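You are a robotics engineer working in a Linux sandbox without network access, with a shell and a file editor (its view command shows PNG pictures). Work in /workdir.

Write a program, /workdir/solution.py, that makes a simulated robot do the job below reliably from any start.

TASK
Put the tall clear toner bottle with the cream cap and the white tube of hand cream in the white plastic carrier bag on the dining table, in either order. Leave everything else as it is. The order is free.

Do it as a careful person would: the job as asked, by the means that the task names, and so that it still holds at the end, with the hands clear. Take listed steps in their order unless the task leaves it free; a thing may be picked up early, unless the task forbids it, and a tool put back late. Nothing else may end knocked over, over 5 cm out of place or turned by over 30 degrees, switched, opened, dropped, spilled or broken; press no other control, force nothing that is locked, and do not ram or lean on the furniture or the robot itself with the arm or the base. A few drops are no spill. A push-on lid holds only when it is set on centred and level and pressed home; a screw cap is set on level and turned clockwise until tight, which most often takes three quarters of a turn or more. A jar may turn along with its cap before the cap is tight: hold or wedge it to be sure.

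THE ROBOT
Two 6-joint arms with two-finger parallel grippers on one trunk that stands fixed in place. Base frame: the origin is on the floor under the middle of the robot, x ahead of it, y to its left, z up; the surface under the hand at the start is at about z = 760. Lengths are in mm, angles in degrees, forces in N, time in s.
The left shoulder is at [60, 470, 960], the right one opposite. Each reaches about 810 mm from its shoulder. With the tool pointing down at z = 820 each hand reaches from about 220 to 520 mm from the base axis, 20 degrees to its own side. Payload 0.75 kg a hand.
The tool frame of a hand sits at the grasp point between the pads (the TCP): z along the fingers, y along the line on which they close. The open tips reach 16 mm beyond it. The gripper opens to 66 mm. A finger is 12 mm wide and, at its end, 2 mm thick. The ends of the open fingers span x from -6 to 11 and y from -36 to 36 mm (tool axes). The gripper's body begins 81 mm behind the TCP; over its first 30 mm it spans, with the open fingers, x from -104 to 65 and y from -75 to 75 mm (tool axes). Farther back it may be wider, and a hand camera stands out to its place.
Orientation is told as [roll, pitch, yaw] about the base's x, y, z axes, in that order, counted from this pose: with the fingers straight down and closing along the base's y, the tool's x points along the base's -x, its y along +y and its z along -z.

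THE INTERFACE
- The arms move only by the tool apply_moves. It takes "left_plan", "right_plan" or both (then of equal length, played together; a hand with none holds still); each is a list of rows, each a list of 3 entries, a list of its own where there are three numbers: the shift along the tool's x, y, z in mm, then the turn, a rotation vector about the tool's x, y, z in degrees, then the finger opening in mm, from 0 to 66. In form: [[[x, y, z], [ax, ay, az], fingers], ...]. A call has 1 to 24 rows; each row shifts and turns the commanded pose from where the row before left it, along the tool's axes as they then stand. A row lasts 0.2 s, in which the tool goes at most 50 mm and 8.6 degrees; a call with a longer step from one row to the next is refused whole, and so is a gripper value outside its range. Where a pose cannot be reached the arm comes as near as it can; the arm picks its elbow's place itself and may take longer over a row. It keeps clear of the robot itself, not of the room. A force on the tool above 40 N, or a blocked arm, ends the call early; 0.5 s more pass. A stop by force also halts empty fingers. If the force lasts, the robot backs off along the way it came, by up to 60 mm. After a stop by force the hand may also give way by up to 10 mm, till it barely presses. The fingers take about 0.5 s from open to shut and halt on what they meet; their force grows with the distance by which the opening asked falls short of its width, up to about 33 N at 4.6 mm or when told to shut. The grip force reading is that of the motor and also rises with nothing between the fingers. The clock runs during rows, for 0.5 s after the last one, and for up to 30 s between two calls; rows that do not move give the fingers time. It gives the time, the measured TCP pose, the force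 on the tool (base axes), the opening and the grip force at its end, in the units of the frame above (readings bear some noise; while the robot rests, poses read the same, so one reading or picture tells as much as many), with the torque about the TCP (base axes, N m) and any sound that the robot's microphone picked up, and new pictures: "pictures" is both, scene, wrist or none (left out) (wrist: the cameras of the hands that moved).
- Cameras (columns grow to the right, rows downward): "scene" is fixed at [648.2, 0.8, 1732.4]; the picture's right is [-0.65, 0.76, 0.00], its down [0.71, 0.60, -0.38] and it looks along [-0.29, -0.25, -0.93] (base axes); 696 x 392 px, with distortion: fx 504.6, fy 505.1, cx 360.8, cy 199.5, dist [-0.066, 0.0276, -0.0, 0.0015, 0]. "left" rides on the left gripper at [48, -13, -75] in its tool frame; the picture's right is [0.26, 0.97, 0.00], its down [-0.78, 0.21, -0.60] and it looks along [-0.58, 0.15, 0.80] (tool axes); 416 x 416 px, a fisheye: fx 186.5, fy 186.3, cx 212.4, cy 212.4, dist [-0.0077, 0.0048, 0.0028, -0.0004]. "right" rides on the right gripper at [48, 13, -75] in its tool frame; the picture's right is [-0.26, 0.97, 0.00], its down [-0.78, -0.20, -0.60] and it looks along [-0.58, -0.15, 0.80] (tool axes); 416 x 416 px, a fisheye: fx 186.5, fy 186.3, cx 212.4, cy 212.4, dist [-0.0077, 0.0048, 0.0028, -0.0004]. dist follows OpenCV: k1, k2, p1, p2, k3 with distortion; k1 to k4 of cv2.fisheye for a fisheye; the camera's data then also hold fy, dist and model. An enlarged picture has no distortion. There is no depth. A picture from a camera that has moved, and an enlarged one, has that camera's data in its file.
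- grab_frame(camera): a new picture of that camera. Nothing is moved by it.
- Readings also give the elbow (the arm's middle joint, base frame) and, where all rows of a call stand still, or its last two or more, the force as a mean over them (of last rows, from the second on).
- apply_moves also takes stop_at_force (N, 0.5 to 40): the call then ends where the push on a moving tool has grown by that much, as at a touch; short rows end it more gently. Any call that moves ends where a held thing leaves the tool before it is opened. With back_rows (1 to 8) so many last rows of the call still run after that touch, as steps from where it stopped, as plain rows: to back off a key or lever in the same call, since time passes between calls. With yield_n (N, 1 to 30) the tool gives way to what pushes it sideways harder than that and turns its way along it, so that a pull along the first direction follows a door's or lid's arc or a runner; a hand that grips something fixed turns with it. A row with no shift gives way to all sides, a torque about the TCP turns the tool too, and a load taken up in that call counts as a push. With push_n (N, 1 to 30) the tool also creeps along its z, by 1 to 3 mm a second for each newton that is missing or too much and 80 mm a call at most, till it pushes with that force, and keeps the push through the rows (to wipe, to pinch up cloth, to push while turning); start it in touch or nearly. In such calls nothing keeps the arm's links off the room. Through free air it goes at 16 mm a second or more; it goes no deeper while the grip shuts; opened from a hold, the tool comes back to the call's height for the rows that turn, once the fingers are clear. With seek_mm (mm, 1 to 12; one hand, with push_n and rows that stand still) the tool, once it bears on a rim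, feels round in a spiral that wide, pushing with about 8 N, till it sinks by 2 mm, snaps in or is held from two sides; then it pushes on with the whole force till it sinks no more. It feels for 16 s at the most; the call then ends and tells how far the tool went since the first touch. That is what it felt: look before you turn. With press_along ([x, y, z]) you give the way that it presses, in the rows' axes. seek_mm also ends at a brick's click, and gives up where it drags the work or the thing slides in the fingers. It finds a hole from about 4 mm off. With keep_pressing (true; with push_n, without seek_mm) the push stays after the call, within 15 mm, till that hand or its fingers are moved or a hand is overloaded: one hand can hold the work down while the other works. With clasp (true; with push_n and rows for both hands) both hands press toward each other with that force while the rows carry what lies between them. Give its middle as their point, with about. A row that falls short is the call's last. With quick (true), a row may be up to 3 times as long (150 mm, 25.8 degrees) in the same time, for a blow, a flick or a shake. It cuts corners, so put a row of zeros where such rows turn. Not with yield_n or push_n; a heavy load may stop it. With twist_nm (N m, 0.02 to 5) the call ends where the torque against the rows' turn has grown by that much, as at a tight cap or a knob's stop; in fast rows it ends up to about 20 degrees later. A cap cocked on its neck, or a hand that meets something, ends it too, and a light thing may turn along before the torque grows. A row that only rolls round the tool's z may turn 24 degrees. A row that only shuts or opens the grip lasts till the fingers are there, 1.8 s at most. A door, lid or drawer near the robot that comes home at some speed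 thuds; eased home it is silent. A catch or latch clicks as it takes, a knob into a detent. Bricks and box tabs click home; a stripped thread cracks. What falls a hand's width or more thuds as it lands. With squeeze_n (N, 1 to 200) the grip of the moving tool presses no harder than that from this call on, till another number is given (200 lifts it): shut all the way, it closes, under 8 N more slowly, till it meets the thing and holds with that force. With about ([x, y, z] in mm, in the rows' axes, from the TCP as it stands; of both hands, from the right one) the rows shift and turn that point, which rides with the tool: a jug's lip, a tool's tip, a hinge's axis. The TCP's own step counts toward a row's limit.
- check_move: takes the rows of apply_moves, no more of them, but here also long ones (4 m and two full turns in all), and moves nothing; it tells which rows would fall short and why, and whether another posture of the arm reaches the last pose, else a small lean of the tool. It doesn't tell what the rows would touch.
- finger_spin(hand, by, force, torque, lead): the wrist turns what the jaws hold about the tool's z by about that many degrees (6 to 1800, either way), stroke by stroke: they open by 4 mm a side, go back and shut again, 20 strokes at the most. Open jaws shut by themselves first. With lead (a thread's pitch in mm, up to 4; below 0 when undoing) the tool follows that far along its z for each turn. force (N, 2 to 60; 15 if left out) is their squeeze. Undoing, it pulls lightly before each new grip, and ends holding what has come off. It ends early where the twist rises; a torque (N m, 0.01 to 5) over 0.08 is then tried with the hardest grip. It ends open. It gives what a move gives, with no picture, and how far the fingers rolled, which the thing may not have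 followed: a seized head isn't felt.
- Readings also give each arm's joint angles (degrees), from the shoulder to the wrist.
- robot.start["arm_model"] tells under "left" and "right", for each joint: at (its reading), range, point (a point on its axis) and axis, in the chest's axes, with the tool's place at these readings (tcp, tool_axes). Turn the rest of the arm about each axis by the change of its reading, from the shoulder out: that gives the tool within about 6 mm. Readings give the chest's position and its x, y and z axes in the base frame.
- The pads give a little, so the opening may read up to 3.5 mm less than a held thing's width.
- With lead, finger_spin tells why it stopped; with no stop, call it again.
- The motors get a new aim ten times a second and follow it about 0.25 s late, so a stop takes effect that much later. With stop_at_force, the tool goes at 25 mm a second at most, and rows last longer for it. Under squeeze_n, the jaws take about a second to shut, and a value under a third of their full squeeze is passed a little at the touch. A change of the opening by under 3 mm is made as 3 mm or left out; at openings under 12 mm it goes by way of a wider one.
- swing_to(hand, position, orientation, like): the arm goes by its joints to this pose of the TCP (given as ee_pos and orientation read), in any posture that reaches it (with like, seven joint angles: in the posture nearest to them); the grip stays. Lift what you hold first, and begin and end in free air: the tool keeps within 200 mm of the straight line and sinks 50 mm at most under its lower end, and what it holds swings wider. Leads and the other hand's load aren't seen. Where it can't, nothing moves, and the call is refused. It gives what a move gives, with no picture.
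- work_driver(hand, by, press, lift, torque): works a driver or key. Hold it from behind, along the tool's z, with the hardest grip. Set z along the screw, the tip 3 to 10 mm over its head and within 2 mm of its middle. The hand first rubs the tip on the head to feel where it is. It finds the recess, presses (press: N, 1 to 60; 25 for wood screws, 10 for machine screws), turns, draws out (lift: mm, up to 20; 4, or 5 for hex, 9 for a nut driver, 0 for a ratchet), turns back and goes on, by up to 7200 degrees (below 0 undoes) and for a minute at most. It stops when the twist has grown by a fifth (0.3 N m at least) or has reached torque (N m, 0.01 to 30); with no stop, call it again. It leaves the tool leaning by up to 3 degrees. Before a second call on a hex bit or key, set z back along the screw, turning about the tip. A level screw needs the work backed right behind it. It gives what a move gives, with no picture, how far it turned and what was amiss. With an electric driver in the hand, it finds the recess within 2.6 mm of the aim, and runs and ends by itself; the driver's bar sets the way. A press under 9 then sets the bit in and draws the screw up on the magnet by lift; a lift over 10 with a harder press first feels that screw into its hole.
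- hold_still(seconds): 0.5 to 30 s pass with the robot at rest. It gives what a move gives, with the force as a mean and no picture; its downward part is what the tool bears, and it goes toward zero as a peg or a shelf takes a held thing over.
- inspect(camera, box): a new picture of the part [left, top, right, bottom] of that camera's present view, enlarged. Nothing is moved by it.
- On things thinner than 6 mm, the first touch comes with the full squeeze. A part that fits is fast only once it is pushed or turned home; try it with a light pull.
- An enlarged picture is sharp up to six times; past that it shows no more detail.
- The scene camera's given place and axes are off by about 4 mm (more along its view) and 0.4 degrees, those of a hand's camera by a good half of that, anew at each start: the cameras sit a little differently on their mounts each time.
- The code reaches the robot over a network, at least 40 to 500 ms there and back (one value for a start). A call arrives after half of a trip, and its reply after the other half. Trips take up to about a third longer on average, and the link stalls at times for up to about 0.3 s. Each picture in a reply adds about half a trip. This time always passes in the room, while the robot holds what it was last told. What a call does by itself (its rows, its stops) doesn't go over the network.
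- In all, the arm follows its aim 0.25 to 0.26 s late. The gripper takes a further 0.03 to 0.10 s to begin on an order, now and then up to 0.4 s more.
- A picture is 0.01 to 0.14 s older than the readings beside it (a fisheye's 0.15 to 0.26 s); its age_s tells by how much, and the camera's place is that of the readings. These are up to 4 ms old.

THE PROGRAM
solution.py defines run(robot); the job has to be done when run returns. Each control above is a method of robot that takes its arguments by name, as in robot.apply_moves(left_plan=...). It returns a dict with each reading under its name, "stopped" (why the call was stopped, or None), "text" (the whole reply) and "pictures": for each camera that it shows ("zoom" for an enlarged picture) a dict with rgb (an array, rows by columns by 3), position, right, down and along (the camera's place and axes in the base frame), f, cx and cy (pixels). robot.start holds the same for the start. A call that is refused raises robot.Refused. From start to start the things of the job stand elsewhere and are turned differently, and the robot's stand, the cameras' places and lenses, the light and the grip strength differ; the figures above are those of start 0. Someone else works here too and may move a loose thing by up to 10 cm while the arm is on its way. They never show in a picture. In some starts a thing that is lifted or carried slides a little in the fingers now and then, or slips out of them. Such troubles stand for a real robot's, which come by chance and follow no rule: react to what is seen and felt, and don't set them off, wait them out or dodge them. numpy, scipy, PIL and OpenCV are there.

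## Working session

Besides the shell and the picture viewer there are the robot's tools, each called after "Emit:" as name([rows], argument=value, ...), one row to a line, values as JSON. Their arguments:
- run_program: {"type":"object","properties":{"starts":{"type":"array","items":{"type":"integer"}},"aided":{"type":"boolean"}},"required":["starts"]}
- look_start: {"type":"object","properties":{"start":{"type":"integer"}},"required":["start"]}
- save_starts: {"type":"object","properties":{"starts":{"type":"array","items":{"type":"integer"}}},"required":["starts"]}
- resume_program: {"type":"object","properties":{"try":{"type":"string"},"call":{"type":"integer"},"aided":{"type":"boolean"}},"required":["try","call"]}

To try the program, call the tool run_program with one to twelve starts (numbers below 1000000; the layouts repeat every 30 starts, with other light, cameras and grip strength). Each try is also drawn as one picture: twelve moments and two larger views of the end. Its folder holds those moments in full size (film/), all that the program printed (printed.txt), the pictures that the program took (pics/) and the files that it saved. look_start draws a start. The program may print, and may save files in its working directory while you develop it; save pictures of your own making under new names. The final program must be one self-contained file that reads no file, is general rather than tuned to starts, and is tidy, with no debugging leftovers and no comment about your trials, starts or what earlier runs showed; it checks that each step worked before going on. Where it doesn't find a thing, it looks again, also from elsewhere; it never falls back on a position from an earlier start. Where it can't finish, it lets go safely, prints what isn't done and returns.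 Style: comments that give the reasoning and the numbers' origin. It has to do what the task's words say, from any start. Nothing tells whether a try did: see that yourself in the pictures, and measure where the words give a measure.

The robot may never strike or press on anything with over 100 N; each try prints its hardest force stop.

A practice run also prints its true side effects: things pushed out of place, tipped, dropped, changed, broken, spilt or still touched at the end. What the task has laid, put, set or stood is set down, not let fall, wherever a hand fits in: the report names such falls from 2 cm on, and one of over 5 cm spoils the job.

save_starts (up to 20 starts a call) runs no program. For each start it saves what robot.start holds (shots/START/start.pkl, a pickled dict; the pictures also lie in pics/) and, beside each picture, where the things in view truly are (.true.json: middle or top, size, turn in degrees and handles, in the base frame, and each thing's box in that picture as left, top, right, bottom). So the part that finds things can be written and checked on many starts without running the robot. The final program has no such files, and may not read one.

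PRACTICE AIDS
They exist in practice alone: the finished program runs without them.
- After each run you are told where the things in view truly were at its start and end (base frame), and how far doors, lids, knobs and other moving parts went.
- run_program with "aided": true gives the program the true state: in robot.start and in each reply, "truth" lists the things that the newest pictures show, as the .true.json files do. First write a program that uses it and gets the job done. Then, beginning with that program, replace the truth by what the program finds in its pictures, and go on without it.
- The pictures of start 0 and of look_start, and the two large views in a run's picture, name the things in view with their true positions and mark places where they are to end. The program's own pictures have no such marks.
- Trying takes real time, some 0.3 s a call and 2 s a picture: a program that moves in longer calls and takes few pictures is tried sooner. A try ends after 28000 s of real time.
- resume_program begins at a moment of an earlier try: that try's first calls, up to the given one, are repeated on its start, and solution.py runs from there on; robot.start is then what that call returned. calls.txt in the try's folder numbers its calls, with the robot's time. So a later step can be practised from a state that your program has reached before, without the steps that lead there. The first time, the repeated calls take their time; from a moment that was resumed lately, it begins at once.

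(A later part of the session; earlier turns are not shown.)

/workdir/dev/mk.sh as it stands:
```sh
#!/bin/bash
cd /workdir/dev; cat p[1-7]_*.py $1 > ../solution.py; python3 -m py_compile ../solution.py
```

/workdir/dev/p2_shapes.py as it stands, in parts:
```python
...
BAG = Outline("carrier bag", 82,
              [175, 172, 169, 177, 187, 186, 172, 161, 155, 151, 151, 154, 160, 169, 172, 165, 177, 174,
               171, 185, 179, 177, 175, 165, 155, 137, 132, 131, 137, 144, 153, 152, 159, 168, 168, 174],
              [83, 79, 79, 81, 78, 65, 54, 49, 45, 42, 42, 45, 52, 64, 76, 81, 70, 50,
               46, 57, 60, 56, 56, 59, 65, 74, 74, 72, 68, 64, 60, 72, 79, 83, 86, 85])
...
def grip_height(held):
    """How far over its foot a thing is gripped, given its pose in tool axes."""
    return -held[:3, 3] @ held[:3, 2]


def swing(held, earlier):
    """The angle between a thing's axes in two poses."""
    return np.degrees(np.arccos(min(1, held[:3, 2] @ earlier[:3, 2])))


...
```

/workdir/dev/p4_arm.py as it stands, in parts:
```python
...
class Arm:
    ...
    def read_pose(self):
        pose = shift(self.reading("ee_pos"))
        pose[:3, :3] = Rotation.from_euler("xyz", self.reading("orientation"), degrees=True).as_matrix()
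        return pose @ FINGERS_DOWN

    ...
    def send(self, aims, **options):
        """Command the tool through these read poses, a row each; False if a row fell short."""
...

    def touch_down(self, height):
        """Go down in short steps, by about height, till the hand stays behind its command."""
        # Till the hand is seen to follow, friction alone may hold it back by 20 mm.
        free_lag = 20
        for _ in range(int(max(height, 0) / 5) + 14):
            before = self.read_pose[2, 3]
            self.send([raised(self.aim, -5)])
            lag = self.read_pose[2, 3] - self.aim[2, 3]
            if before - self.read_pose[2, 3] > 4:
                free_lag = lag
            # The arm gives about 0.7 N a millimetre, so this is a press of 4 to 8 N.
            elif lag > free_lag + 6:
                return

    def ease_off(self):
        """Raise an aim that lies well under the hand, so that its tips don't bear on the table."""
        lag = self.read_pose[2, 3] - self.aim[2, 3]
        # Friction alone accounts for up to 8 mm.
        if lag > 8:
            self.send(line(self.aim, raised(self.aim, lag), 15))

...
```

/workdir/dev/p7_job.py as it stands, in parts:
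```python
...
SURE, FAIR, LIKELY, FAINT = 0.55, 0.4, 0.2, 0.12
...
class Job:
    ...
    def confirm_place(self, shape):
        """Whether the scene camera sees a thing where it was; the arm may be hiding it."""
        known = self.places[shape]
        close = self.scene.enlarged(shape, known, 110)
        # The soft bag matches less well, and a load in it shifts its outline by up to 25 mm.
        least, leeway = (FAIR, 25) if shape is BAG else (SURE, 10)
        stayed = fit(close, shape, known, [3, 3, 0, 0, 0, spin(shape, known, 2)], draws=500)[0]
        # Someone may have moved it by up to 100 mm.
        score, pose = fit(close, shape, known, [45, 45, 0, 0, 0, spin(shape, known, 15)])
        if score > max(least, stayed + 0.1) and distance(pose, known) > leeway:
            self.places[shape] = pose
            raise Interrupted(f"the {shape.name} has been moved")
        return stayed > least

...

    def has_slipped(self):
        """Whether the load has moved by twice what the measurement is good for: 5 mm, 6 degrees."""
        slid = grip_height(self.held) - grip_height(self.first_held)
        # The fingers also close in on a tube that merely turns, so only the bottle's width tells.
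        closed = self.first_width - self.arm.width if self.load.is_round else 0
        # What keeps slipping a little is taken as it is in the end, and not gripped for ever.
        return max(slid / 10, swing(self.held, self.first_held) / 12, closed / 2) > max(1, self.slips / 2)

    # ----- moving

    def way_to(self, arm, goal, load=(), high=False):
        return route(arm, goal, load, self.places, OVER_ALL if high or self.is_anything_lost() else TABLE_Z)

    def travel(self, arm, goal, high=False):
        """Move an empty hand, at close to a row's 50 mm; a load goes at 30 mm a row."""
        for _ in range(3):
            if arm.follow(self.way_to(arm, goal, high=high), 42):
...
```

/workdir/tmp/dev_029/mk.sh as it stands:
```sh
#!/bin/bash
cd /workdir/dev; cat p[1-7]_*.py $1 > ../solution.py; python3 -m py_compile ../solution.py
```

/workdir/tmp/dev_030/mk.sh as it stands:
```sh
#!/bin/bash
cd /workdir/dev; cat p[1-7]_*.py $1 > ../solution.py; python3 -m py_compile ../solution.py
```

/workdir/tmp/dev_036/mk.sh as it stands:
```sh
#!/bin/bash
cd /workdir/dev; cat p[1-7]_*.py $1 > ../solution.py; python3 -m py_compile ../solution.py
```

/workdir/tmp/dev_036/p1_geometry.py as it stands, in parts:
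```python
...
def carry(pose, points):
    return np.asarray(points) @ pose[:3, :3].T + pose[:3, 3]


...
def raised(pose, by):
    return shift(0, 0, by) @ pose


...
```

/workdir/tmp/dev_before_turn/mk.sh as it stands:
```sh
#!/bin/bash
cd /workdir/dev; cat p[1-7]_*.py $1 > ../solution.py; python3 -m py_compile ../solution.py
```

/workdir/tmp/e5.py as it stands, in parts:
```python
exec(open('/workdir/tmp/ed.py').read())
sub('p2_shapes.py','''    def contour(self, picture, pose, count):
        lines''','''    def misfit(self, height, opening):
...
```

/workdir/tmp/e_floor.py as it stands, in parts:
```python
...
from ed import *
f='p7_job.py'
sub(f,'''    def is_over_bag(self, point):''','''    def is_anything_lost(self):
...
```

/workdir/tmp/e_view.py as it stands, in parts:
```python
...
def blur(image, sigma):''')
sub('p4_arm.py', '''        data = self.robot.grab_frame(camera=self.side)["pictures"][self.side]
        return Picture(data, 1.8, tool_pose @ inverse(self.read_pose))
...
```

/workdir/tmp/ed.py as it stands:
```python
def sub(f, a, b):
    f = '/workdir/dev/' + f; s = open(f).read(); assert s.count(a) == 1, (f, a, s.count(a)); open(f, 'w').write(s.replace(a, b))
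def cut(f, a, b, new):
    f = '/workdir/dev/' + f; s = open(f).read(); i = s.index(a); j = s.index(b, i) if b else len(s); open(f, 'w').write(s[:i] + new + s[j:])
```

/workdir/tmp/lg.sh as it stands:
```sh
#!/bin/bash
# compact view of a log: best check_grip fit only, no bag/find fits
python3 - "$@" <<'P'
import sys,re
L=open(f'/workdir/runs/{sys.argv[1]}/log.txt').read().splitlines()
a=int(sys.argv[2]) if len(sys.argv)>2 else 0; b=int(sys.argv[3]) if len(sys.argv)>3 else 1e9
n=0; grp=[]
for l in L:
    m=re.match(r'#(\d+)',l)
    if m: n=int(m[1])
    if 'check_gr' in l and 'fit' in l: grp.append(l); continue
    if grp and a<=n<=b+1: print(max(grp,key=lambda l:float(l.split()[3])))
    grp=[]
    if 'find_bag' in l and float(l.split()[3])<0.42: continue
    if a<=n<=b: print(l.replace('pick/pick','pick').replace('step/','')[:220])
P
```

```bash
cd /workdir && bash tmp/lg.sh 041_start725 | tail -90
```

```text
#188 t367 lay_in_b/carry_to r3 w31.2 [506 -303 936] d[-5 -4 65] F6 han[511 -307 948]t52
     fit carry_to/check_gr han 0.54 moved [-2 -2 3] s 55 off [0 -3 -1] ang 16 err [-7 -9 -3]
     fit lay_in_b/confirm_ car 0.01 moved [-1 4 0] err [-70 -34 0]
     fit lay_in_b/confirm_ car 0.58 moved [60 38 0] err [-9 0 0]
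SAYS Interrupted, because the carrier bag has been moved.
     fit recover/check_gr han 0.54 moved [-1 0 2] s 55 off [0 -4 1] ang 15 err [-6 -10 -3]
#192 t376 stand/carry_to r11 w31.2 [513 -177 928] d[-7 -127 2] F22 han[519 -180 938]t53
#193 t382 stand/carry_to r20 w29.0 [442 -34 1018] d[68 -140 -74] F6 han[436 -39 1026]t9
     fit carry_to/check_gr han 0.58 moved [7 2 -9] s 59 off [3 -2 -8] ang 22 err [1 -2 4]
#195 t386 stand/carry_to r5 w29.0 [444 -30 885] d[-2 -2 124] F6 han[439 -35 894]t2
     fit carry_to/check_gr han 0.59 moved [-1 0 0] s 58 off [3 -1 -8] ang 21 err [0 -2 3]
#197 t390 stand/set_down r2 w29.0 [444 -31 873] d[0 -1 6] F7 han[439 -36 882]t2
#198 t392 stand/set_down r4 w29.0 [443 -36 835] d[1 1 32] F10 han[438 -40 844]t2
#199 t393 set_down/lower_an r1 w29.0 [443 -36 831] d[1 0 1] F11 han[439 -41 840]t2
#200 t394 set_down/lower_an r1 w29.0 [443 -37 825] d[2 1 2] F13 han[438 -42 834]t2
#201 t396 set_down/lower_an r1 w29.0 [444 -36 822] d[1 0 1] F15 han[439 -41 831]t2
#202 t397 set_down/lower_an r1 w29.0 [445 -35 821] d[0 -1 -4] F15 han[440 -39 830]t1
#203 t400 lower_an/let_go r3 w66.0 [445 -35 821] d[0 -2 -9] F0 han[441 -39 830]t0
#204 t401 let_go/withdraw r4 w66.0 [414 -68 814] d[30 32 -2] F17
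#205 t403 let_go/withdraw r2 w66.0 [417 -66 837] d[-1 -2 -9] F17
#206 t405 let_go/withdraw r4 w66.0 [390 -96 855] d[28 31 -4] F17
#207 t409 park/travel r16 w66.0 [462 -211 1030] d[-70 111 -163] F10
#208 t412 park/travel r11 w66.0 [450 -419 1069] d[10 201 -27] F8
#209 t416 park/travel r11 w66.0 [315 -552 1143] d[131 131 -63] F8
#210 t418 park/travel r5 w66.0 [297 -559 1097] d[12 7 55] F16
     fit search/find_bag car 0.61 moved [-1 2 0] err [-10 0 0]
     fit search/find_bag car 0.60 moved [-1 0 0] err [-10 0 0]
     fit search/find_on_ han 0.79 moved [1 3 0] err [0 0 0] at [441 -39] up col 0.20
     fit search/find_on_ ton 0.43 moved [1 1 1] err [-4 19 1] at [606 -194] ly col 0.19
     fit search/find_on_ ton 0.40 moved [3 3 -1] err [2 -58 -1] at [613 -272] ly col 0.20
     fit search/find_on_ ton 0.35 moved [-4 2 -1] err [5 -60 -1] at [616 -273] ly col 0.18
     fit search/find_on_ ton 0.39 moved [-7 -2 -1] err [3 -58 -1] at [613 -272] ly col 0.20
SURVEY [('han', '[-198 193 70]'), ('ton', '[-29 43 25]')] bag [634 -238 760] yaw -2 todo ['han']
PICK right hand cream tube [441 -39 760] standing angle 70 h 57 across 89 q [48 41 109 0 -40 0] cost 0.00
#215 t428 take_bea/travel r11 w66.0 [354 -365 1043] d[-57 -192 57] F15
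#216 t431 take_bea/travel r8 w66.0 [280 -221 1034] d[72 -142 13] F14
     fit calibrat/confirm_ han 0.89 moved [0 0 0] err [0 0 0]
     fit calibrat/confirm_ han 0.89 moved [0 0 0] err [1 0 0]
     fit calibrat/sight han 0.67 moved [1 4 -13] err [1 4 -13]
     cal right [-0.4  0.1 -0.2 -1.1 -0.4 -1.2] [-7.   1.9 -0.5]
#219 t437 approach/travel r11 w66.0 [364 -130 945] d[-88 -90 91] F13
#220 t439 approach/travel r8 w66.0 [386 -101 851] d[-22 -26 91] F12
     fit calibrat/confirm_ han 0.88 moved [0 0 0] err [1 0 0]
     fit calibrat/confirm_ han 0.89 moved [0 0 0] err [1 0 0]
     fit calibrat/sight han 0.63 moved [14 14 -4] err [14 14 -4]
     cal right [-0.3  0.2 -0.2 -1.1 -0.6 -1.3] [-7.7  0.9 -0.7]
#223 t443 pick/approach r3 w66.0 [412 -73 839] d[-26 -29 9] F14
     fit approach/sight han 0.57 moved [2 1 0] err [15 14 -4]
#225 t446 pick/approach r2 w66.0 [429 -53 827] d[-16 -19 6] F15
     fit approach/sight han 0.50 moved [-5 -5 2] err [10 9 -2]
#227 t448 pick/approach r3 w66.0 [451 -28 815] d[-21 -26 8] F16
#228 t451 bag_it/pick r3 w27.2 [453 -27 814] d[0 0 -4] F13
#229 t452 pick/withdraw r3 w27.2 [450 -30 833] d[3 2 -22] F19 han[439 -41 849]t1
#230 t454 pick/withdraw r2 w27.2 [452 -27 852] d[1 -1 -1] F16 han[441 -39 868]t0
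     fit pick/check_gr han 0.55 moved [-1 -1 -15] s 51 off [5 -1 -17] ang 17 err [1 -1 3]
#232 t460 lay_in_b/carry_to r13 w23.6 [504 -71 946] d[-47 43 -73] F18 han[487 -82 966]t28
     fit carry_to/check_gr han 0.56 moved [4 -4 -4] s 59 off [7 -5 -22] ang 17 err [7 -4 -3]
#234 t466 lay_in_b/carry_to r11 w23.6 [563 -179 913] d[-55 106 31] F23 han[552 -175 942]t50
#235 t469 lay_in_b/carry_to r8 w21.4 [571 -276 918] d[-7 94 -7] F14 han[570 -256 949]t50
     fit carry_to/check_gr han 0.46 moved [-16 0 -8] s 45 off [5 -4 -28] ang 10 err [-3 -29 5]
#237 t473 lay_in_b/carry_to r1 w21.4 [571 -277 917] d[0 -4 -1] F6 han[570 -257 949]t50
     fit carry_to/check_gr han 0.46 moved [-16 0 -8] s 45 off [5 -4 -28] ang 10 err [-3 -30 5]
     fit lay_in_b/confirm_ car 0.53 moved [2 1 0] err [-8 1 0]
     fit lay_in_b/confirm_ car 0.56 moved [3 1 0] err [-8 1 0]
#240 t480 bag_it/lay_in_b r7 w21.4 [571 -273 827] d[0 -7 89] F6 han[570 -253 858]t49
#241 t481 bag_it/lay_in_b r1 w21.4 [569 -271 818] d[0 -4 2] F16 han[567 -250 850]t49
#242 t483 bag_it/lay_in_b r3 w21.4 [564 -242 806] d[4 -30 10] F9 han[563 -227 839]t59 pla[644 -237 799]
#243 t485 bag_it/lay_in_b r4 w21.4 [562 -215 795] d[2 -29 10] F5 han[562 -207 829]t71 pla[638 -225 798]
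#244 t487 bag_it/lay_in_b r4 w20.6 [561 -209 776] d[0 -10 12] F17 ton[613 -211 783]t90 han[562 -206 813]t86 pla[637 -225 795]
#245 t490 lay_in_b/let_go r3 w41.6 [562 -209 778] d[-2 -4 -4] F4 ton[625 -207 783]t90 han[570 -206 785]t86 pla[631 -224 796]
#246 t491 let_go/withdraw r2 w41.6 [563 -210 786] d[-3 -3 -13] F16 ton[624 -207 784]t90
#247 t492 let_go/withdraw r1 w41.6 [566 -207 794] d[-1 -3 0] F13 han[573 -205 784]t86
#248 t494 let_go/withdraw r3 w41.6 [559 -219 814] d[10 13 -9] F26 han[567 -206 785]t85
#249 t496 let_go/withdraw r5 w41.6 [559 -241 878] d[5 19 -43] F8 ton[625 -207 783]t90 han[577 -206 782]t88
#250 t499 park/travel r11 w41.6 [505 -368 1034] d[57 125 -131] F22 han[578 -206 782]t88 pla[631 -225 795]
#251 t503 park/travel r11 w41.6 [393 -510 1082] d[105 139 -35] F16
#252 t505 park/travel r7 w41.6 [298 -560 1093] d[88 49 0] F14
     fit search/find_bag car 0.66 moved [-2 1 0] err [-8 -4 0]
     fit search/find_bag car 0.64 moved [-11 9 0] err [-9 -3 0]
     fit search/find_on_ ton 0.59 moved [5 1 0] err [-1 -1 1] at [625 -209] ly col 0.20
     fit search/find_on_ ton 0.39 moved [0 0 0] err [-31 -52 1] at [595 -260] ly col 0.20
     fit search/find_on_ ton 0.35 moved [-3 1 1] err [-28 -56 2] at [597 -264] ly col 0.20
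     fit search/find_on_ ton 0.29 moved [1 -1 -1] err [5 -18 0] at [631 -226] ly col 0.20
     fit search/find_on_ han 0.48 moved [0 -1 0] err [47 -30 3] at [625 -236] ly col 0.20
     fit search/find_on_ han 0.41 moved [-2 -2 1] err [65 -51 4] at [643 -257] ly col 0.20
     fit search/find_on_ han 0.46 moved [2 1 -1] err [9 -23 -10] at [587 -229] ly col 0.20
     fit search/find_on_ han 0.39 moved [1 0 2] err [-2 -3 -7] at [576 -209] ly col 0.20
SURVEY [('ton', '[-1 19 24]'), ('han', '[-35 -6 12]')] bag [622 -228 760] yaw -9 todo []
SAYS The toner bottle is in the bag.
SAYS The hand cream tube is in the bag.
```

```bash
cd /workdir && cp -r dev tmp/dev_041 && python3 - <<'E'
import sys; sys.path.insert(0,'tmp')
from ed import *
sub('p7_job.py','''        # The soft bag matches less well, and a load in it shifts its outline by up to 25 mm.
        least, leeway = (FAIR, 25) if shape is BAG else (SURE, 10)
''','''        # The soft bag, half hidden by the arm, matches little better than clutter must to count;
        # and a load in it shifts its outline by up to 25 mm.
        least, leeway = (LIKELY, 25) if shape is BAG else (SURE, 10)
''')
E
grep -n "confirm_place" dev/p7_job.py; for r in runs/0{29,30,37,39,40,41}_start*; do grep -h "confirm_ car" $r/log.txt | paste - - | sed -E 's/err \[[^]]*\]//g; s/[][]//g' | awk -v r=$r '{d=sqrt($14*$14+$15*$15); if (d>12) print r, $2, $4, $12, d}' ; done; bash tmp/lg.sh 041_start727 | grep -n -A45 "INJECTED move bag" | cut -c1-200
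```

```text
158:    def confirm_place(self, shape):
186:        score, seen = self.sight(arm, shape, known, error, FAINT if self.confirm_place(shape) else LIKELY)
274:            self.confirm_place(other)
376:        self.confirm_place(BAG)
runs/029_start514 lay_in_b/confirm_ 0.44 0.48 13.0384
runs/030_start533 lay_in_b/confirm_ 0.40 0.51 18.868
runs/041_start721 lay_in_b/confirm_ 0.07 0.71 52.3927
runs/041_start723 lay_in_b/confirm_ 0.08 0.47 56.8595
runs/041_start725 lay_in_b/confirm_ 0.01 0.58 71.0211
runs/041_start726 lay_in_b/confirm_ 0.10 0.63 74.793
runs/041_start727 lay_in_b/confirm_ 0.07 0.35 76.9675
runs/041_start728 lay_in_b/confirm_ 0.12 0.52 45.618
250:INJECTED move bag [69 -32 0]
251-#195 t264 lay_in_b/carry_to r11 w33.3 [352 -69 947] d[0 4 -77] F9 han[352 -64 962]t2
252-#196 t267 lay_in_b/carry_to r11 w33.3 [567 -162 992] d[-219 89 -33] F17 han[566 -156 1005]t17
253-#197 t270 lay_in_b/carry_to r11 w31.2 [615 -282 946] d[-52 127 46] F24 han[615 -276 955]t40
254-     fit carry_to/check_gr han 0.43 moved [3 -1 -7] s 55 off [5 1 -11] ang 27 err [-5 -9 9]
255-#199 t273 lay_in_b/carry_to r5 w31.2 [599 -308 921] d[17 29 27] F28 han[601 -304 930]t51
256-     fit carry_to/check_gr han 0.45 moved [-2 0 2] s 55 off [4 1 -9] ang 25 err [-4 -11 8]
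257-     fit lay_in_b/confirm_ car 0.07 moved [1 2 0] err [58 -40 0]
258-     fit lay_in_b/confirm_ car 0.35 moved [-70 32 0] err [-14 -9 0]
259-#202 t277 bag_it/lay_in_b r7 w30.9 [603 -299 838] d[-3 -10 84] F9 ton[589 -261 784]t90 han[606 -302 838]t77
260-#203 t278 bag_it/lay_in_b r1 w30.9 [602 -298 832] d[-2 1 -2] F14 ton[586 -261 784]t90 han[605 -302 830]t84 pla[615 -242 794]
261-#204 t279 bag_it/lay_in_b r3 w30.9 [607 -274 831] d[-9 -22 -7] F23 ton[587 -234 783]t90 han[609 -278 828]t90 pla[617 -230 795]
262-#205 t280 bag_it/lay_in_b r2 w30.7 [605 -271 830] d[-12 3 -24] F29 ton[586 -230 783]t90 han[608 -274 827]t89 pla[617 -229 795]
263-#206 t281 bag_it/lay_in_b r1 w30.7 [605 -271 830] d[-18 6 -38] F34
264-#207 t282 bag_it/lay_in_b r3 w30.7 [609 -244 829] d[-26 -22 -47] F38 ton[590 -200 783]t90 han[611 -247 827]t94 pla[623 -203 794]
265-HOLD ASTRAY 70 mm 7 deg
266-#208 t283 bag_it/lay_in_b rS w30.7 [610 -243 831] d[0 -1 0] F10 ton[591 -199 783]t90 han[612 -247 828]t94 pla[623 -202 794]
267-#209 t284 bag_it/lay_in_b r3 w30.7 [610 -243 831] d[-1 -1 0] F26 han[612 -247 828]t95 pla[623 -202 793]
268-#210 t286 bag_it/lay_in_b r3 w30.7 [610 -243 831] d[-11 -3 -30] F7 stopped in row 3 (right hand): the force on the tool passed its limit at 40 N (the readings are from after the stop); the command
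269-SAYS Interrupted, because the right arm stopped in row 3 (right hand): the force on the tool passed its limit at 40 N (the readings are from after the stop); the commanded pose is now the measured
270-#211 t287 recover/withdraw r4 w30.7 [602 -267 830] d[6 24 -2] F23 ton[584 -226 783]t90 han[605 -269 830]t84 pla[616 -224 793]
271-#212 t288 recover/withdraw r1 w30.7 [603 -267 830] d[-4 -4 -14] F22 ton[584 -227 783]t90 han[605 -270 830]t83 pla[616 -225 793]
272-#213 t289 recover/withdraw r3 w30.7 [602 -294 831] d[-7 19 -31] F16 ton[583 -257 783]t90 han[606 -297 830]t82 pla[613 -251 793]
273-#214 t291 recover/withdraw r7 w30.7 [585 -319 873] d[7 15 -72] F10 ton[568 -275 784]t90 han[590 -323 872]t81 pla[604 -264 793]
274-#215 t292 recover/withdraw r4 w30.7 [601 -309 924] d[-11 -10 -29] F10 han[605 -313 921]t83
275-     fit recover/check_gr han 0.24 moved [-7 0 3] s 54 off [1 1 -11] ang 5 err [-4 -9 16]
276-#217 t295 recover/lower_an r1 w30.7 [602 -307 926] d[1 1 19] F29 han[607 -312 924]t83
277-#218 t296 recover/lower_an r1 w30.7 [602 -307 921] d[1 1 18] F30 han[607 -312 919]t83
278-#219 t296 recover/lower_an r1 w30.7 [602 -307 916] d[1 1 17] F29 han[606 -312 915]t84
279-#220 t298 recover/lower_an r1 w30.7 [602 -307 914] d[1 0 16] F26 han[607 -311 912]t84
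280-#221 t298 recover/lower_an r1 w30.7 [602 -307 909] d[1 0 15] F24 han[606 -311 908]t84
281-#222 t299 recover/lower_an r1 w30.7 [602 -307 905] d[2 0 14] F22 han[606 -311 904]t84
282-#223 t300 recover/lower_an r1 w30.7 [602 -306 903] d[1 0 11] F21 han[607 -311 901]t84
283-#224 t301 recover/lower_an r1 w30.7 [603 -307 901] d[1 0 9] F13 han[607 -311 898]t84
284-#225 t301 recover/lower_an r1 w30.7 [602 -307 896] d[1 0 9] F18 han[606 -311 894]t84
285-#226 t302 recover/lower_an r1 w30.7 [603 -306 895] d[0 0 5] F15 han[607 -311 892]t84
286-#227 t303 recover/lower_an r1 w30.7 [603 -306 892] d[0 0 3] F12 han[607 -311 890]t84
287-#228 t304 lower_an/let_go r3 w65.8 [603 -306 892] d[0 0 -2] F7 ton[563 -276 784]t90 han[632 -312 783]t87 pla[602 -268 792]
288-#229 t306 let_go/withdraw r4 w65.8 [592 -302 913] d[12 -5 -25] F8 han[634 -312 782]t88 pla[602 -268 791]
289-#230 t307 let_go/withdraw r2 w65.8 [595 -297 936] d[-1 -1 -3] F12 han[635 -312 781]t88
290-#231 t308 let_go/withdraw r3 w65.8 [586 -290 979] d[10 -5 -24] F9 han[637 -312 780]t90 pla[602 -268 790]
291-#232 t311 park/travel r11 w65.8 [451 -383 1151] d[134 97 -154] F24 han[640 -312 778]t92
292-#233 t314 park/travel r11 w65.8 [392 -500 1135] d[57 117 22] F19
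293-#234 t316 park/travel r11 w65.8 [303 -567 1104] d[89 70 35] F16
294-#235 t317 park/travel r1 w65.8 [295 -571 1099] d[8 6 6] F15
295-     fit search/find_bag car 0.48 moved [0 5 0] err [-27 -7 0]
```

```bash
cd /workdir && python3 - <<'E'
import sys; sys.path.insert(0,'tmp')
from ed import *
sub('p7_job.py','''        # The soft bag, half hidden by the arm, matches little better than clutter must to count;
        # and a load in it shifts its outline by up to 25 mm.
''','''        # The soft bag matches less well, and a load in it shifts its outline by up to 25 mm.
''')
cut('p4_arm.py','    def touch_down(self, height):','    def ease_off','''    def touch_down(self, height):
        """Go down in short steps, by about height, till the hand stays behind its command."""
        # Till the hand is seen to follow, friction alone may hold it back by 20 mm.
        free_lag, expected = 20, self.read_pose[2, 3] - height
        for _ in range(int(max(height, 0) / 5) + 14):
            before = self.read_pose[2, 3]
            self.send([raised(self.aim, -5)])
            now = self.read_pose[2, 3]
            lag = now - self.aim[2, 3]
            if before - now > 4:
                free_lag = lag
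            # The arm gives about 0.7 N a millimetre, so this is a press of 4 to 8 N.  Well over the
            # table it is more likely a joint that sticks, and has to withstand 15 N to count.
            elif lag > free_lag + (6 if now < expected + 25 else 20):
                return

''')
sub('p2_shapes.py','''def swing(held, earlier):''','''def grip_depth(held):
    """How far behind the TCP a thing's axis passes, given its pose in tool axes."""
    return -carry(held, Z * grip_height(held))[2]


def swing(held, earlier):''')
cut('p7_job.py','    def has_slipped(self):','    # ----- moving','''    def has_slipped(self):
        """Whether the load has moved by twice what the measurement is good for.

        That is 5 mm along its axis, 10 mm along the fingers, 6 degrees, and 1 mm of opening.
        """
        slid = grip_height(self.held) - grip_height(self.first_held)
        # The fingers also close in on a tube that merely turns, so only the bottle's width tells.
        closed = self.first_width - self.arm.width if self.load.is_round else 0
        moved = max(slid / 10, grip_depth(self.held) / 20, swing(self.held, self.first_held) / 12, closed / 2)
        # What keeps slipping a little is taken as it is in the end, and not gripped for ever.
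        return moved > max(1, self.slips / 2)

''')
E
awk 'length>110' dev/p*.py; for r in runs/0{29,30,37,39,40,41}_start*; do bash tmp/lg.sh $(basename $r) | grep "check_gr" | sed -E 's/.*check_gr ([a-z]+) ([0-9.-]+) .* off \[([-0-9]+) ([-0-9]+) ([-0-9]+)\].*/\1 \2 \5/' ; done | awk '$2>0.12{print $1, $3}' | sort | uniq -c | sort -k2,2 -k3,3n | awk '{printf "%s:%s=%s  ", $2,$3,$1} END{print ""}'
```

```text
han:-28=2  han:-22=1  han:-17=1  han:-16=2  han:-15=1  han:-12=4  han:-11=7  han:-10=8  han:-9=7  han:-8=16  han:-7=20  han:-6=25  han:-5=40  han:-4=35  han:-3=22  han:-2=6  han:-1=4  han:0=3  han:1=3  han:2=3  han:3=2  han:4=1  han:5=1  han:7=1  han:8=3  ton:-23=1  ton:-12=1  ton:-11=1  ton:-10=1  ton:-8=4  ton:-7=9  ton:-6=7  ton:-5=7  ton:-4=17  ton:-3=19  ton:-2=30  ton:-1=32  ton:0=21  ton:1=9  ton:2=3  ton:3=2  ton:4=1  ton:6=1  
```

```bash
cd /workdir && bash dev/mk.sh "x_log.py x_move.py" && wc -l solution.py
```

```text
1504 solution.py
```

Emit:
run_program(starts=[727,725,731,733], aided=true)

```text
start 727: the program ran to its end; ended at 286 s after 192 calls; force stops 0; side effects: none; picture: runs/042_start727/film.png
truly, at the start (base frame, mm): toner bottle middle [281.0, 61.0, 859.0], turned 90.0 degrees; plastic carrier bag middle [644.0, -297.0, 806.0]; hand cream tube middle [357.0, -64.0, 830.0], turned -115.0 degrees; toner bottle cap middle [281.0, 61.0, 953.0], turned 90.0 degrees
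truly, at the end (base frame, mm): toner bottle middle [617.0, -261.0, 783.0], turned 11.0 degrees; plastic carrier bag middle [628.0, -269.0, 794.0]; hand cream tube middle [564.0, -242.0, 773.0], turned 8.0 degrees
truly, parts that move: wipe pack lid turns from 0 (shut) to 160 (open) degrees: -0 at the start, -0 to -0 on the way, -0 at the end
Interrupted, because the toner bottle has been moved.
Interrupted, because the hand cream tube has been moved.
Interrupted, because the carrier bag has been moved.
The toner bottle is in the bag.
The hand cream tube is in the bag.

start 725: the program ran to its end; ended at 445 s after 221 calls; force stops 0; side effects: none; picture: runs/042_start725/film.png
truly, at the start (base frame, mm): toner bottle middle [403.0, -85.0, 859.0], turned -126.0 degrees; plastic carrier bag middle [644.0, -248.0, 806.0]; hand cream tube middle [440.0, 86.0, 830.0], turned 54.0 degrees; toner bottle cap middle [403.0, -85.0, 953.0], turned -126.0 degrees
truly, at the end (base frame, mm): toner bottle middle [630.0, -208.0, 783.0], turned 15.0 degrees; plastic carrier bag middle [642.0, -238.0, 801.0]; hand cream tube middle [571.0, -209.0, 785.0], turned -20.0 degrees
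truly, parts that move: wipe pack lid turns from 0 (shut) to 160 (open) degrees: -0 at the start, -0 to -0 on the way, -0 at the end
Interrupted, because the toner bottle has been moved.
Interrupted, because the toner bottle has slipped in the fingers.
Interrupted, because the hand cream tube has been moved.
Interrupted, because the carrier bag has been moved.
The toner bottle is in the bag.
The hand cream tube is in the bag.

start 731: the program ran to its end; ended at 266 s after 172 calls; force stops 0; side effects: none; picture: runs/042_start731/film.png
truly, at the start (base frame, mm): toner bottle middle [242.0, 140.0, 859.0], turned 87.0 degrees; plastic carrier bag middle [644.0, -247.0, 806.0]; hand cream tube middle [357.0, 240.0, 830.0], turned -37.0 degrees; toner bottle cap middle [242.0, 140.0, 953.0], turned 87.0 degrees
truly, at the end (base frame, mm): toner bottle middle [618.0, -206.0, 783.0], turned -161.0 degrees; plastic carrier bag middle [640.0, -237.0, 794.0]; hand cream tube middle [570.0, -231.0, 774.0], turned 9.0 degrees
truly, parts that move: wipe pack lid turns from 0 (shut) to 160 (open) degrees: -0 at the start, -0 to -0 on the way, -0 at the end
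Interrupted, because the toner bottle has been moved.
Interrupted, because the hand cream tube has been moved.
The toner bottle is in the bag.
The hand cream tube is in the bag.

start 733: the program ran to its end; ended at 304 s after 200 calls; force stops 0; side effects: none; picture: runs/042_start733/film.png
truly, at the start (base frame, mm): toner bottle middle [473.0, 78.0, 859.0], turned 99.0 degrees; plastic carrier bag middle [694.0, -247.0, 806.0]; hand cream tube middle [519.0, 199.0, 830.0], turned -147.0 degrees; toner bottle cap middle [473.0, 78.0, 953.0], turned 100.0 degrees
truly, at the end (base frame, mm): toner bottle middle [668.0, -222.0, 784.0], turned 16.0 degrees; plastic carrier bag middle [677.0, -253.0, 795.0]; hand cream tube middle [608.0, -247.0, 773.0], turned 3.0 degrees
truly, parts that move: wipe pack lid turns from 0 (shut) to 160 (open) degrees: -0 at the start, -0 to -0 on the way, -0 at the end
Interrupted, because the toner bottle has been moved.
Interrupted, because the hand cream tube has been moved.
The toner bottle is in the bag.
The hand cream tube is in the bag.
```

```bash
cd /workdir && python3 tmp/ends.py 042 && bash dev/mk.sh && wc -l solution.py && tail -5 solution.py && cat tmp/ends.py
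```

```text
1394 solution.py
            if job.vain_searches == 4:
                break
    job.finish()
    for shape in THINGS:
        print(f"The {shape.name} is {'NOT ' if shape in job.to_do else ''}in the bag.")
import sys,glob,json,numpy as np
from PIL import Image,ImageDraw
runs=sorted(sum([glob.glob(f'/workdir/runs/{p}_start*') for p in sys.argv[1:]],[]))
W=320; out=Image.new('RGB',(W*4,W*((len(runs)+3)//4)))
for i,r in enumerate(runs):
    z=sorted(glob.glob(r+'/pics/*zoom*.png'),key=lambda f:int(f.split('/')[-1].split('_')[0]))
    # the last enlarged picture that shows the whole bag
    f=None
    for c in z[::-1]:
        j=json.load(open(c[:-4]+'.json')); f=c; break
    im=Image.open(f).convert('RGB'); im.thumbnail((W,W)); out.paste(im,(W*(i%4),W*(i//4))); ImageDraw.Draw(out).text((W*(i%4)+4,W*(i//4)+4),r[-3:],fill=(255,255,0))
out.save('/workdir/tmp/ends.png')
```

View /workdir/tmp/ends.png

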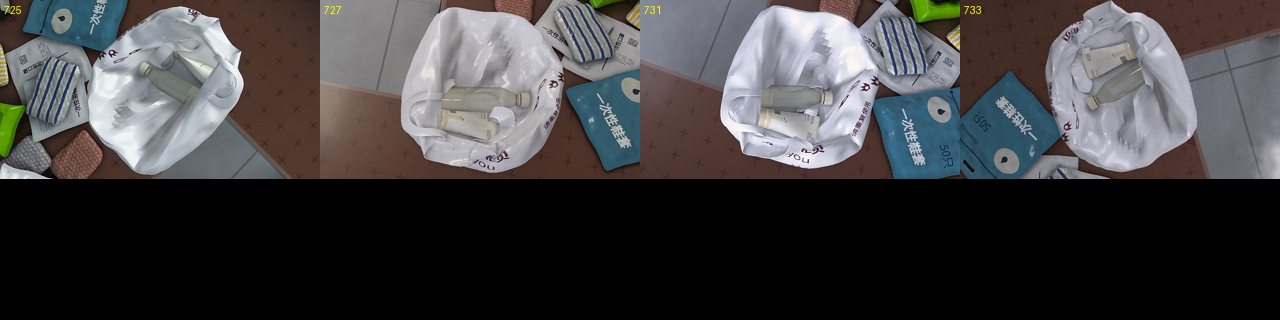

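Emit:
run_program(starts=[810,811,812,813,814,815,816,817,818,819,820,821])

```text
start 810: the program ran to its end; ended at 377 s after 236 calls; force stops 0; side effects: none; picture: runs/043_start810/film.png
truly, at the start (base frame, mm): toner bottle middle [396.0, -16.0, 859.0], turned 67.0 degrees; plastic carrier bag middle [644.0, -298.0, 806.0]; hand cream tube middle [424.0, -142.0, 830.0], turned -74.0 degrees; toner bottle cap middle [396.0, -16.0, 953.0], turned 67.0 degrees
truly, at the end (base frame, mm): toner bottle middle [623.0, -257.0, 783.0], turned 10.0 degrees; plastic carrier bag middle [643.0, -288.0, 797.0]; hand cream tube middle [557.0, -272.0, 773.0], turned -168.0 degrees
Interrupted, because the toner bottle has slipped in the fingers.
Interrupted, because the toner bottle has slipped in the fingers.
Interrupted, because the toner bottle has slipped in the fingers.
The toner bottle is in the bag.
The hand cream tube is in the bag.

start 811: the program ran to its end; ended at 160 s after 99 calls; force stops 0; side effects: none; picture: runs/043_start811/film.png
truly, at the start (base frame, mm): toner bottle middle [308.0, 142.0, 859.0], turned -25.0 degrees; plastic carrier bag middle [644.0, -247.0, 806.0]; hand cream tube middle [427.0, 162.0, 830.0], turned 10.0 degrees; toner bottle cap middle [308.0, 142.0, 953.0], turned -25.0 degrees
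truly, at the end (base frame, mm): toner bottle middle [625.0, -223.0, 783.0], turned -160.0 degrees; plastic carrier bag middle [640.0, -239.0, 791.0]; hand cream tube middle [570.0, -240.0, 775.0], turned -174.0 degrees
truly, parts that move: wipe pack lid turns from 0 (shut) to 160 (open) degrees: -0 at the start, -0 to -0 on the way, -0 at the end
The toner bottle is in the bag.
The hand cream tube is in the bag.

start 812: the program ran to its end; ended at 224 s after 136 calls; force stops 0; side effects: none; picture: runs/043_start812/film.png
truly, at the start (base frame, mm): toner bottle middle [315.0, -31.0, 859.0], turned -160.0 degrees; plastic carrier bag middle [644.0, -248.0, 806.0]; hand cream tube middle [412.0, 188.0, 830.0], turned 104.0 degrees; toner bottle cap middle [315.0, -31.0, 953.0], turned -160.0 degrees
truly, at the end (base frame, mm): toner bottle middle [627.0, -207.0, 784.0], turned 12.0 degrees; plastic carrier bag middle [638.0, -233.0, 798.0]; hand cream tube middle [551.0, -218.0, 773.0], turned 16.0 degrees
truly, parts that move: wipe pack lid turns from 0 (shut) to 160 (open) degrees: -0 at the start, -0 to -0 on the way, -0 at the end
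The toner bottle is in the bag.
The hand cream tube is in the bag.

start 813: the program ran to its end; ended at 141 s after 96 calls; force stops 0; side effects: none; picture: runs/043_start813/film.png
truly, at the start (base frame, mm): toner bottle middle [366.0, 18.0, 859.0], turned -118.0 degrees; plastic carrier bag middle [644.0, -197.0, 806.0]; hand cream tube middle [342.0, 132.0, 830.0], turned 53.0 degrees; toner bottle cap middle [366.0, 18.0, 953.0], turned -118.0 degrees
truly, at the end (base frame, mm): toner bottle middle [601.0, -172.0, 783.0], turned 13.0 degrees; plastic carrier bag middle [616.0, -195.0, 796.0]; hand cream tube middle [553.0, -179.0, 774.0], turned -173.0 degrees
truly, parts that move: wipe pack lid turns from 0 (shut) to 160 (open) degrees: -0 at the start, -0 to -0 on the way, -0 at the end
The toner bottle is in the bag.
The hand cream tube is in the bag.

start 814: the program ran to its end; ended at 194 s after 143 calls; force stops 0; side effects: none; picture: runs/043_start814/film.png
truly, at the start (base frame, mm): toner bottle middle [558.0, -20.0, 859.0], turned -4.0 degrees; plastic carrier bag middle [694.0, -247.0, 806.0]; hand cream tube middle [452.0, 84.0, 830.0], turned -89.0 degrees; toner bottle cap middle [558.0, -20.0, 953.0], turned -4.0 degrees
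truly, at the end (base frame, mm): toner bottle middle [656.0, -219.0, 784.0], turned -169.0 degrees; plastic carrier bag middle [675.0, -247.0, 796.0]; hand cream tube middle [588.0, -235.0, 773.0], turned -167.0 degrees
truly, parts that move: wipe pack lid turns from 0 (shut) to 160 (open) degrees: -0 at the start, -0 to -0 on the way, -0 at the end
Interrupted, because the toner bottle has slipped in the fingers.
The toner bottle is in the bag.
The hand cream tube is in the bag.

start 815: the program ran to its end; ended at 140 s after 96 calls; force stops 0; side effects: none; picture: runs/043_start815/film.png
truly, at the start (base frame, mm): toner bottle middle [403.0, -85.0, 859.0], turned -126.0 degrees; plastic carrier bag middle [644.0, -248.0, 806.0]; hand cream tube middle [440.0, 86.0, 830.0], turned 54.0 degrees; toner bottle cap middle [403.0, -85.0, 953.0], turned -126.0 degrees
truly, at the end (base frame, mm): toner bottle middle [620.0, -212.0, 783.0], turned 16.0 degrees; plastic carrier bag middle [628.0, -238.0, 801.0]; hand cream tube middle [574.0, -218.0, 779.0], turned -167.0 degrees
truly, parts that move: wipe pack lid turns from 0 (shut) to 160 (open) degrees: -0 at the start, -0 to -0 on the way, -0 at the end
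The toner bottle is in the bag.
The hand cream tube is in the bag.

start 816: the program ran to its end; ended at 205 s after 147 calls; force stops 0; side effects: none; picture: runs/043_start816/film.png
truly, at the start (base frame, mm): toner bottle middle [240.0, 154.0, 859.0], turned 86.0 degrees; plastic carrier bag middle [644.0, -247.0, 806.0]; hand cream tube middle [506.0, -37.0, 830.0], turned 160.0 degrees; toner bottle cap middle [240.0, 154.0, 953.0], turned 86.0 degrees
truly, at the end (base frame, mm): toner bottle middle [625.0, -211.0, 784.0], turned -175.0 degrees; plastic carrier bag middle [645.0, -235.0, 798.0]; hand cream tube middle [576.0, -216.0, 773.0], turned 2.0 degrees
truly, parts that move: wipe pack lid turns from 0 (shut) to 160 (open) degrees: -0 at the start, -0 to -0 on the way, -0 at the end
Interrupted, because the toner bottle has slipped in the fingers.
The toner bottle is in the bag.
The hand cream tube is in the bag.

start 817: the program ran to its end; ended at 143 s after 96 calls; force stops 0; side effects: none; picture: runs/043_start817/film.png
truly, at the start (base frame, mm): toner bottle middle [281.0, 61.0, 859.0], turned 90.0 degrees; plastic carrier bag middle [644.0, -298.0, 806.0]; hand cream tube middle [357.0, -64.0, 830.0], turned -115.0 degrees; toner bottle cap middle [281.0, 61.0, 953.0], turned 90.0 degrees
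truly, at the end (base frame, mm): toner bottle middle [636.0, -265.0, 784.0], turned 18.0 degrees; plastic carrier bag middle [648.0, -296.0, 797.0]; hand cream tube middle [592.0, -284.0, 773.0], turned 14.0 degrees
The toner bottle is in the bag.
The hand cream tube is in the bag.

start 818: the program ran to its end; ended at 198 s after 138 calls; force stops 0; side effects: none; picture: runs/043_start818/film.png
truly, at the start (base frame, mm): toner bottle middle [372.0, 99.0, 859.0], turned 52.0 degrees; plastic carrier bag middle [644.0, -298.0, 806.0]; hand cream tube middle [418.0, -51.0, 830.0], turned 170.0 degrees; toner bottle cap middle [372.0, 99.0, 953.0], turned 52.0 degrees
truly, at the end (base frame, mm): toner bottle middle [628.0, -263.0, 784.0], turned 16.0 degrees; plastic carrier bag middle [643.0, -289.0, 794.0]; hand cream tube middle [561.0, -282.0, 773.0], turned 2.0 degrees
Interrupted, because the hand cream tube has slipped in the fingers.
The toner bottle is in the bag.
The hand cream tube is in the bag.

start 819: the program ran to its end; ended at 227 s after 148 calls; force stops 0; side effects: none; picture: runs/043_start819/film.png
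truly, at the start (base frame, mm): toner bottle middle [434.0, 20.0, 859.0], turned 69.0 degrees; plastic carrier bag middle [644.0, -248.0, 806.0]; hand cream tube middle [410.0, 139.0, 830.0], turned -70.0 degrees; toner bottle cap middle [434.0, 20.0, 953.0], turned 69.0 degrees
truly, at the end (base frame, mm): toner bottle middle [622.0, -215.0, 783.0], turned -167.0 degrees; plastic carrier bag middle [625.0, -240.0, 796.0]; hand cream tube middle [544.0, -222.0, 773.0], turned -168.0 degrees
truly, parts that move: wipe pack lid turns from 0 (shut) to 160 (open) degrees: -0 at the start, -0 to -0 on the way, -0 at the end
Interrupted, because the hand cream tube has slipped in the fingers.
The toner bottle is in the bag.
The hand cream tube is in the bag.

start 820: the program ran to its end; ended at 216 s after 142 calls; force stops 0; side effects: none; picture: runs/043_start820/film.png
truly, at the start (base frame, mm): toner bottle middle [257.0, 5.0, 859.0], turned 69.0 degrees; plastic carrier bag middle [644.0, -297.0, 806.0]; hand cream tube middle [464.0, 71.0, 830.0], turned 121.0 degrees; toner bottle cap middle [257.0, 5.0, 953.0], turned 69.0 degrees
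truly, at the end (base frame, mm): toner bottle middle [620.0, -269.0, 783.0], turned -162.0 degrees; plastic carrier bag middle [641.0, -291.0, 797.0]; hand cream tube middle [551.0, -277.0, 773.0], turned 13.0 degrees
truly, parts that move: wipe pack lid turns from 0 (shut) to 160 (open) degrees: -0 at the start, -0 to -0 on the way, -0 at the end
Interrupted, because the toner bottle has slipped in the fingers.
The toner bottle is in the bag.
The hand cream tube is in the bag.

start 821: the program ran to its end; ended at 230 s after 149 calls; force stops 0; side effects: none; picture: runs/043_start821/film.png
truly, at the start (base frame, mm): toner bottle middle [242.0, 140.0, 859.0], turned 87.0 degrees; plastic carrier bag middle [644.0, -247.0, 806.0]; hand cream tube middle [357.0, 240.0, 830.0], turned -37.0 degrees; toner bottle cap middle [242.0, 140.0, 953.0], turned 87.0 degrees
truly, at the end (base frame, mm): toner bottle middle [611.0, -217.0, 784.0], turned -173.0 degrees; plastic carrier bag middle [637.0, -239.0, 795.0]; hand cream tube middle [564.0, -212.0, 780.0], turned -174.0 degrees
truly, parts that move: wipe pack lid turns from 0 (shut) to 160 (open) degrees: -0 at the start, -0 to -0 on the way, -0 at the end
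The toner bottle is in the bag.
The hand cream tube is in the bag.
```

```bash
cd /workdir && ls runs/043_start810 runs/043_start810/film && python3 tmp/ends.py 043 && cp solution.py tmp/solution_043.py
```

```text
runs/043_start810:
calls.txt
film
film.png
pics
printed.txt
solution.py

runs/043_start810/film:
00_0s.png
01_20s.png
02_43s.png
03_67s.png
04_88s.png
05_116s.png
06_146s.png
07_181s.png
08_217s.png
09_273s.png
10_326s.png
11_377s.png
```

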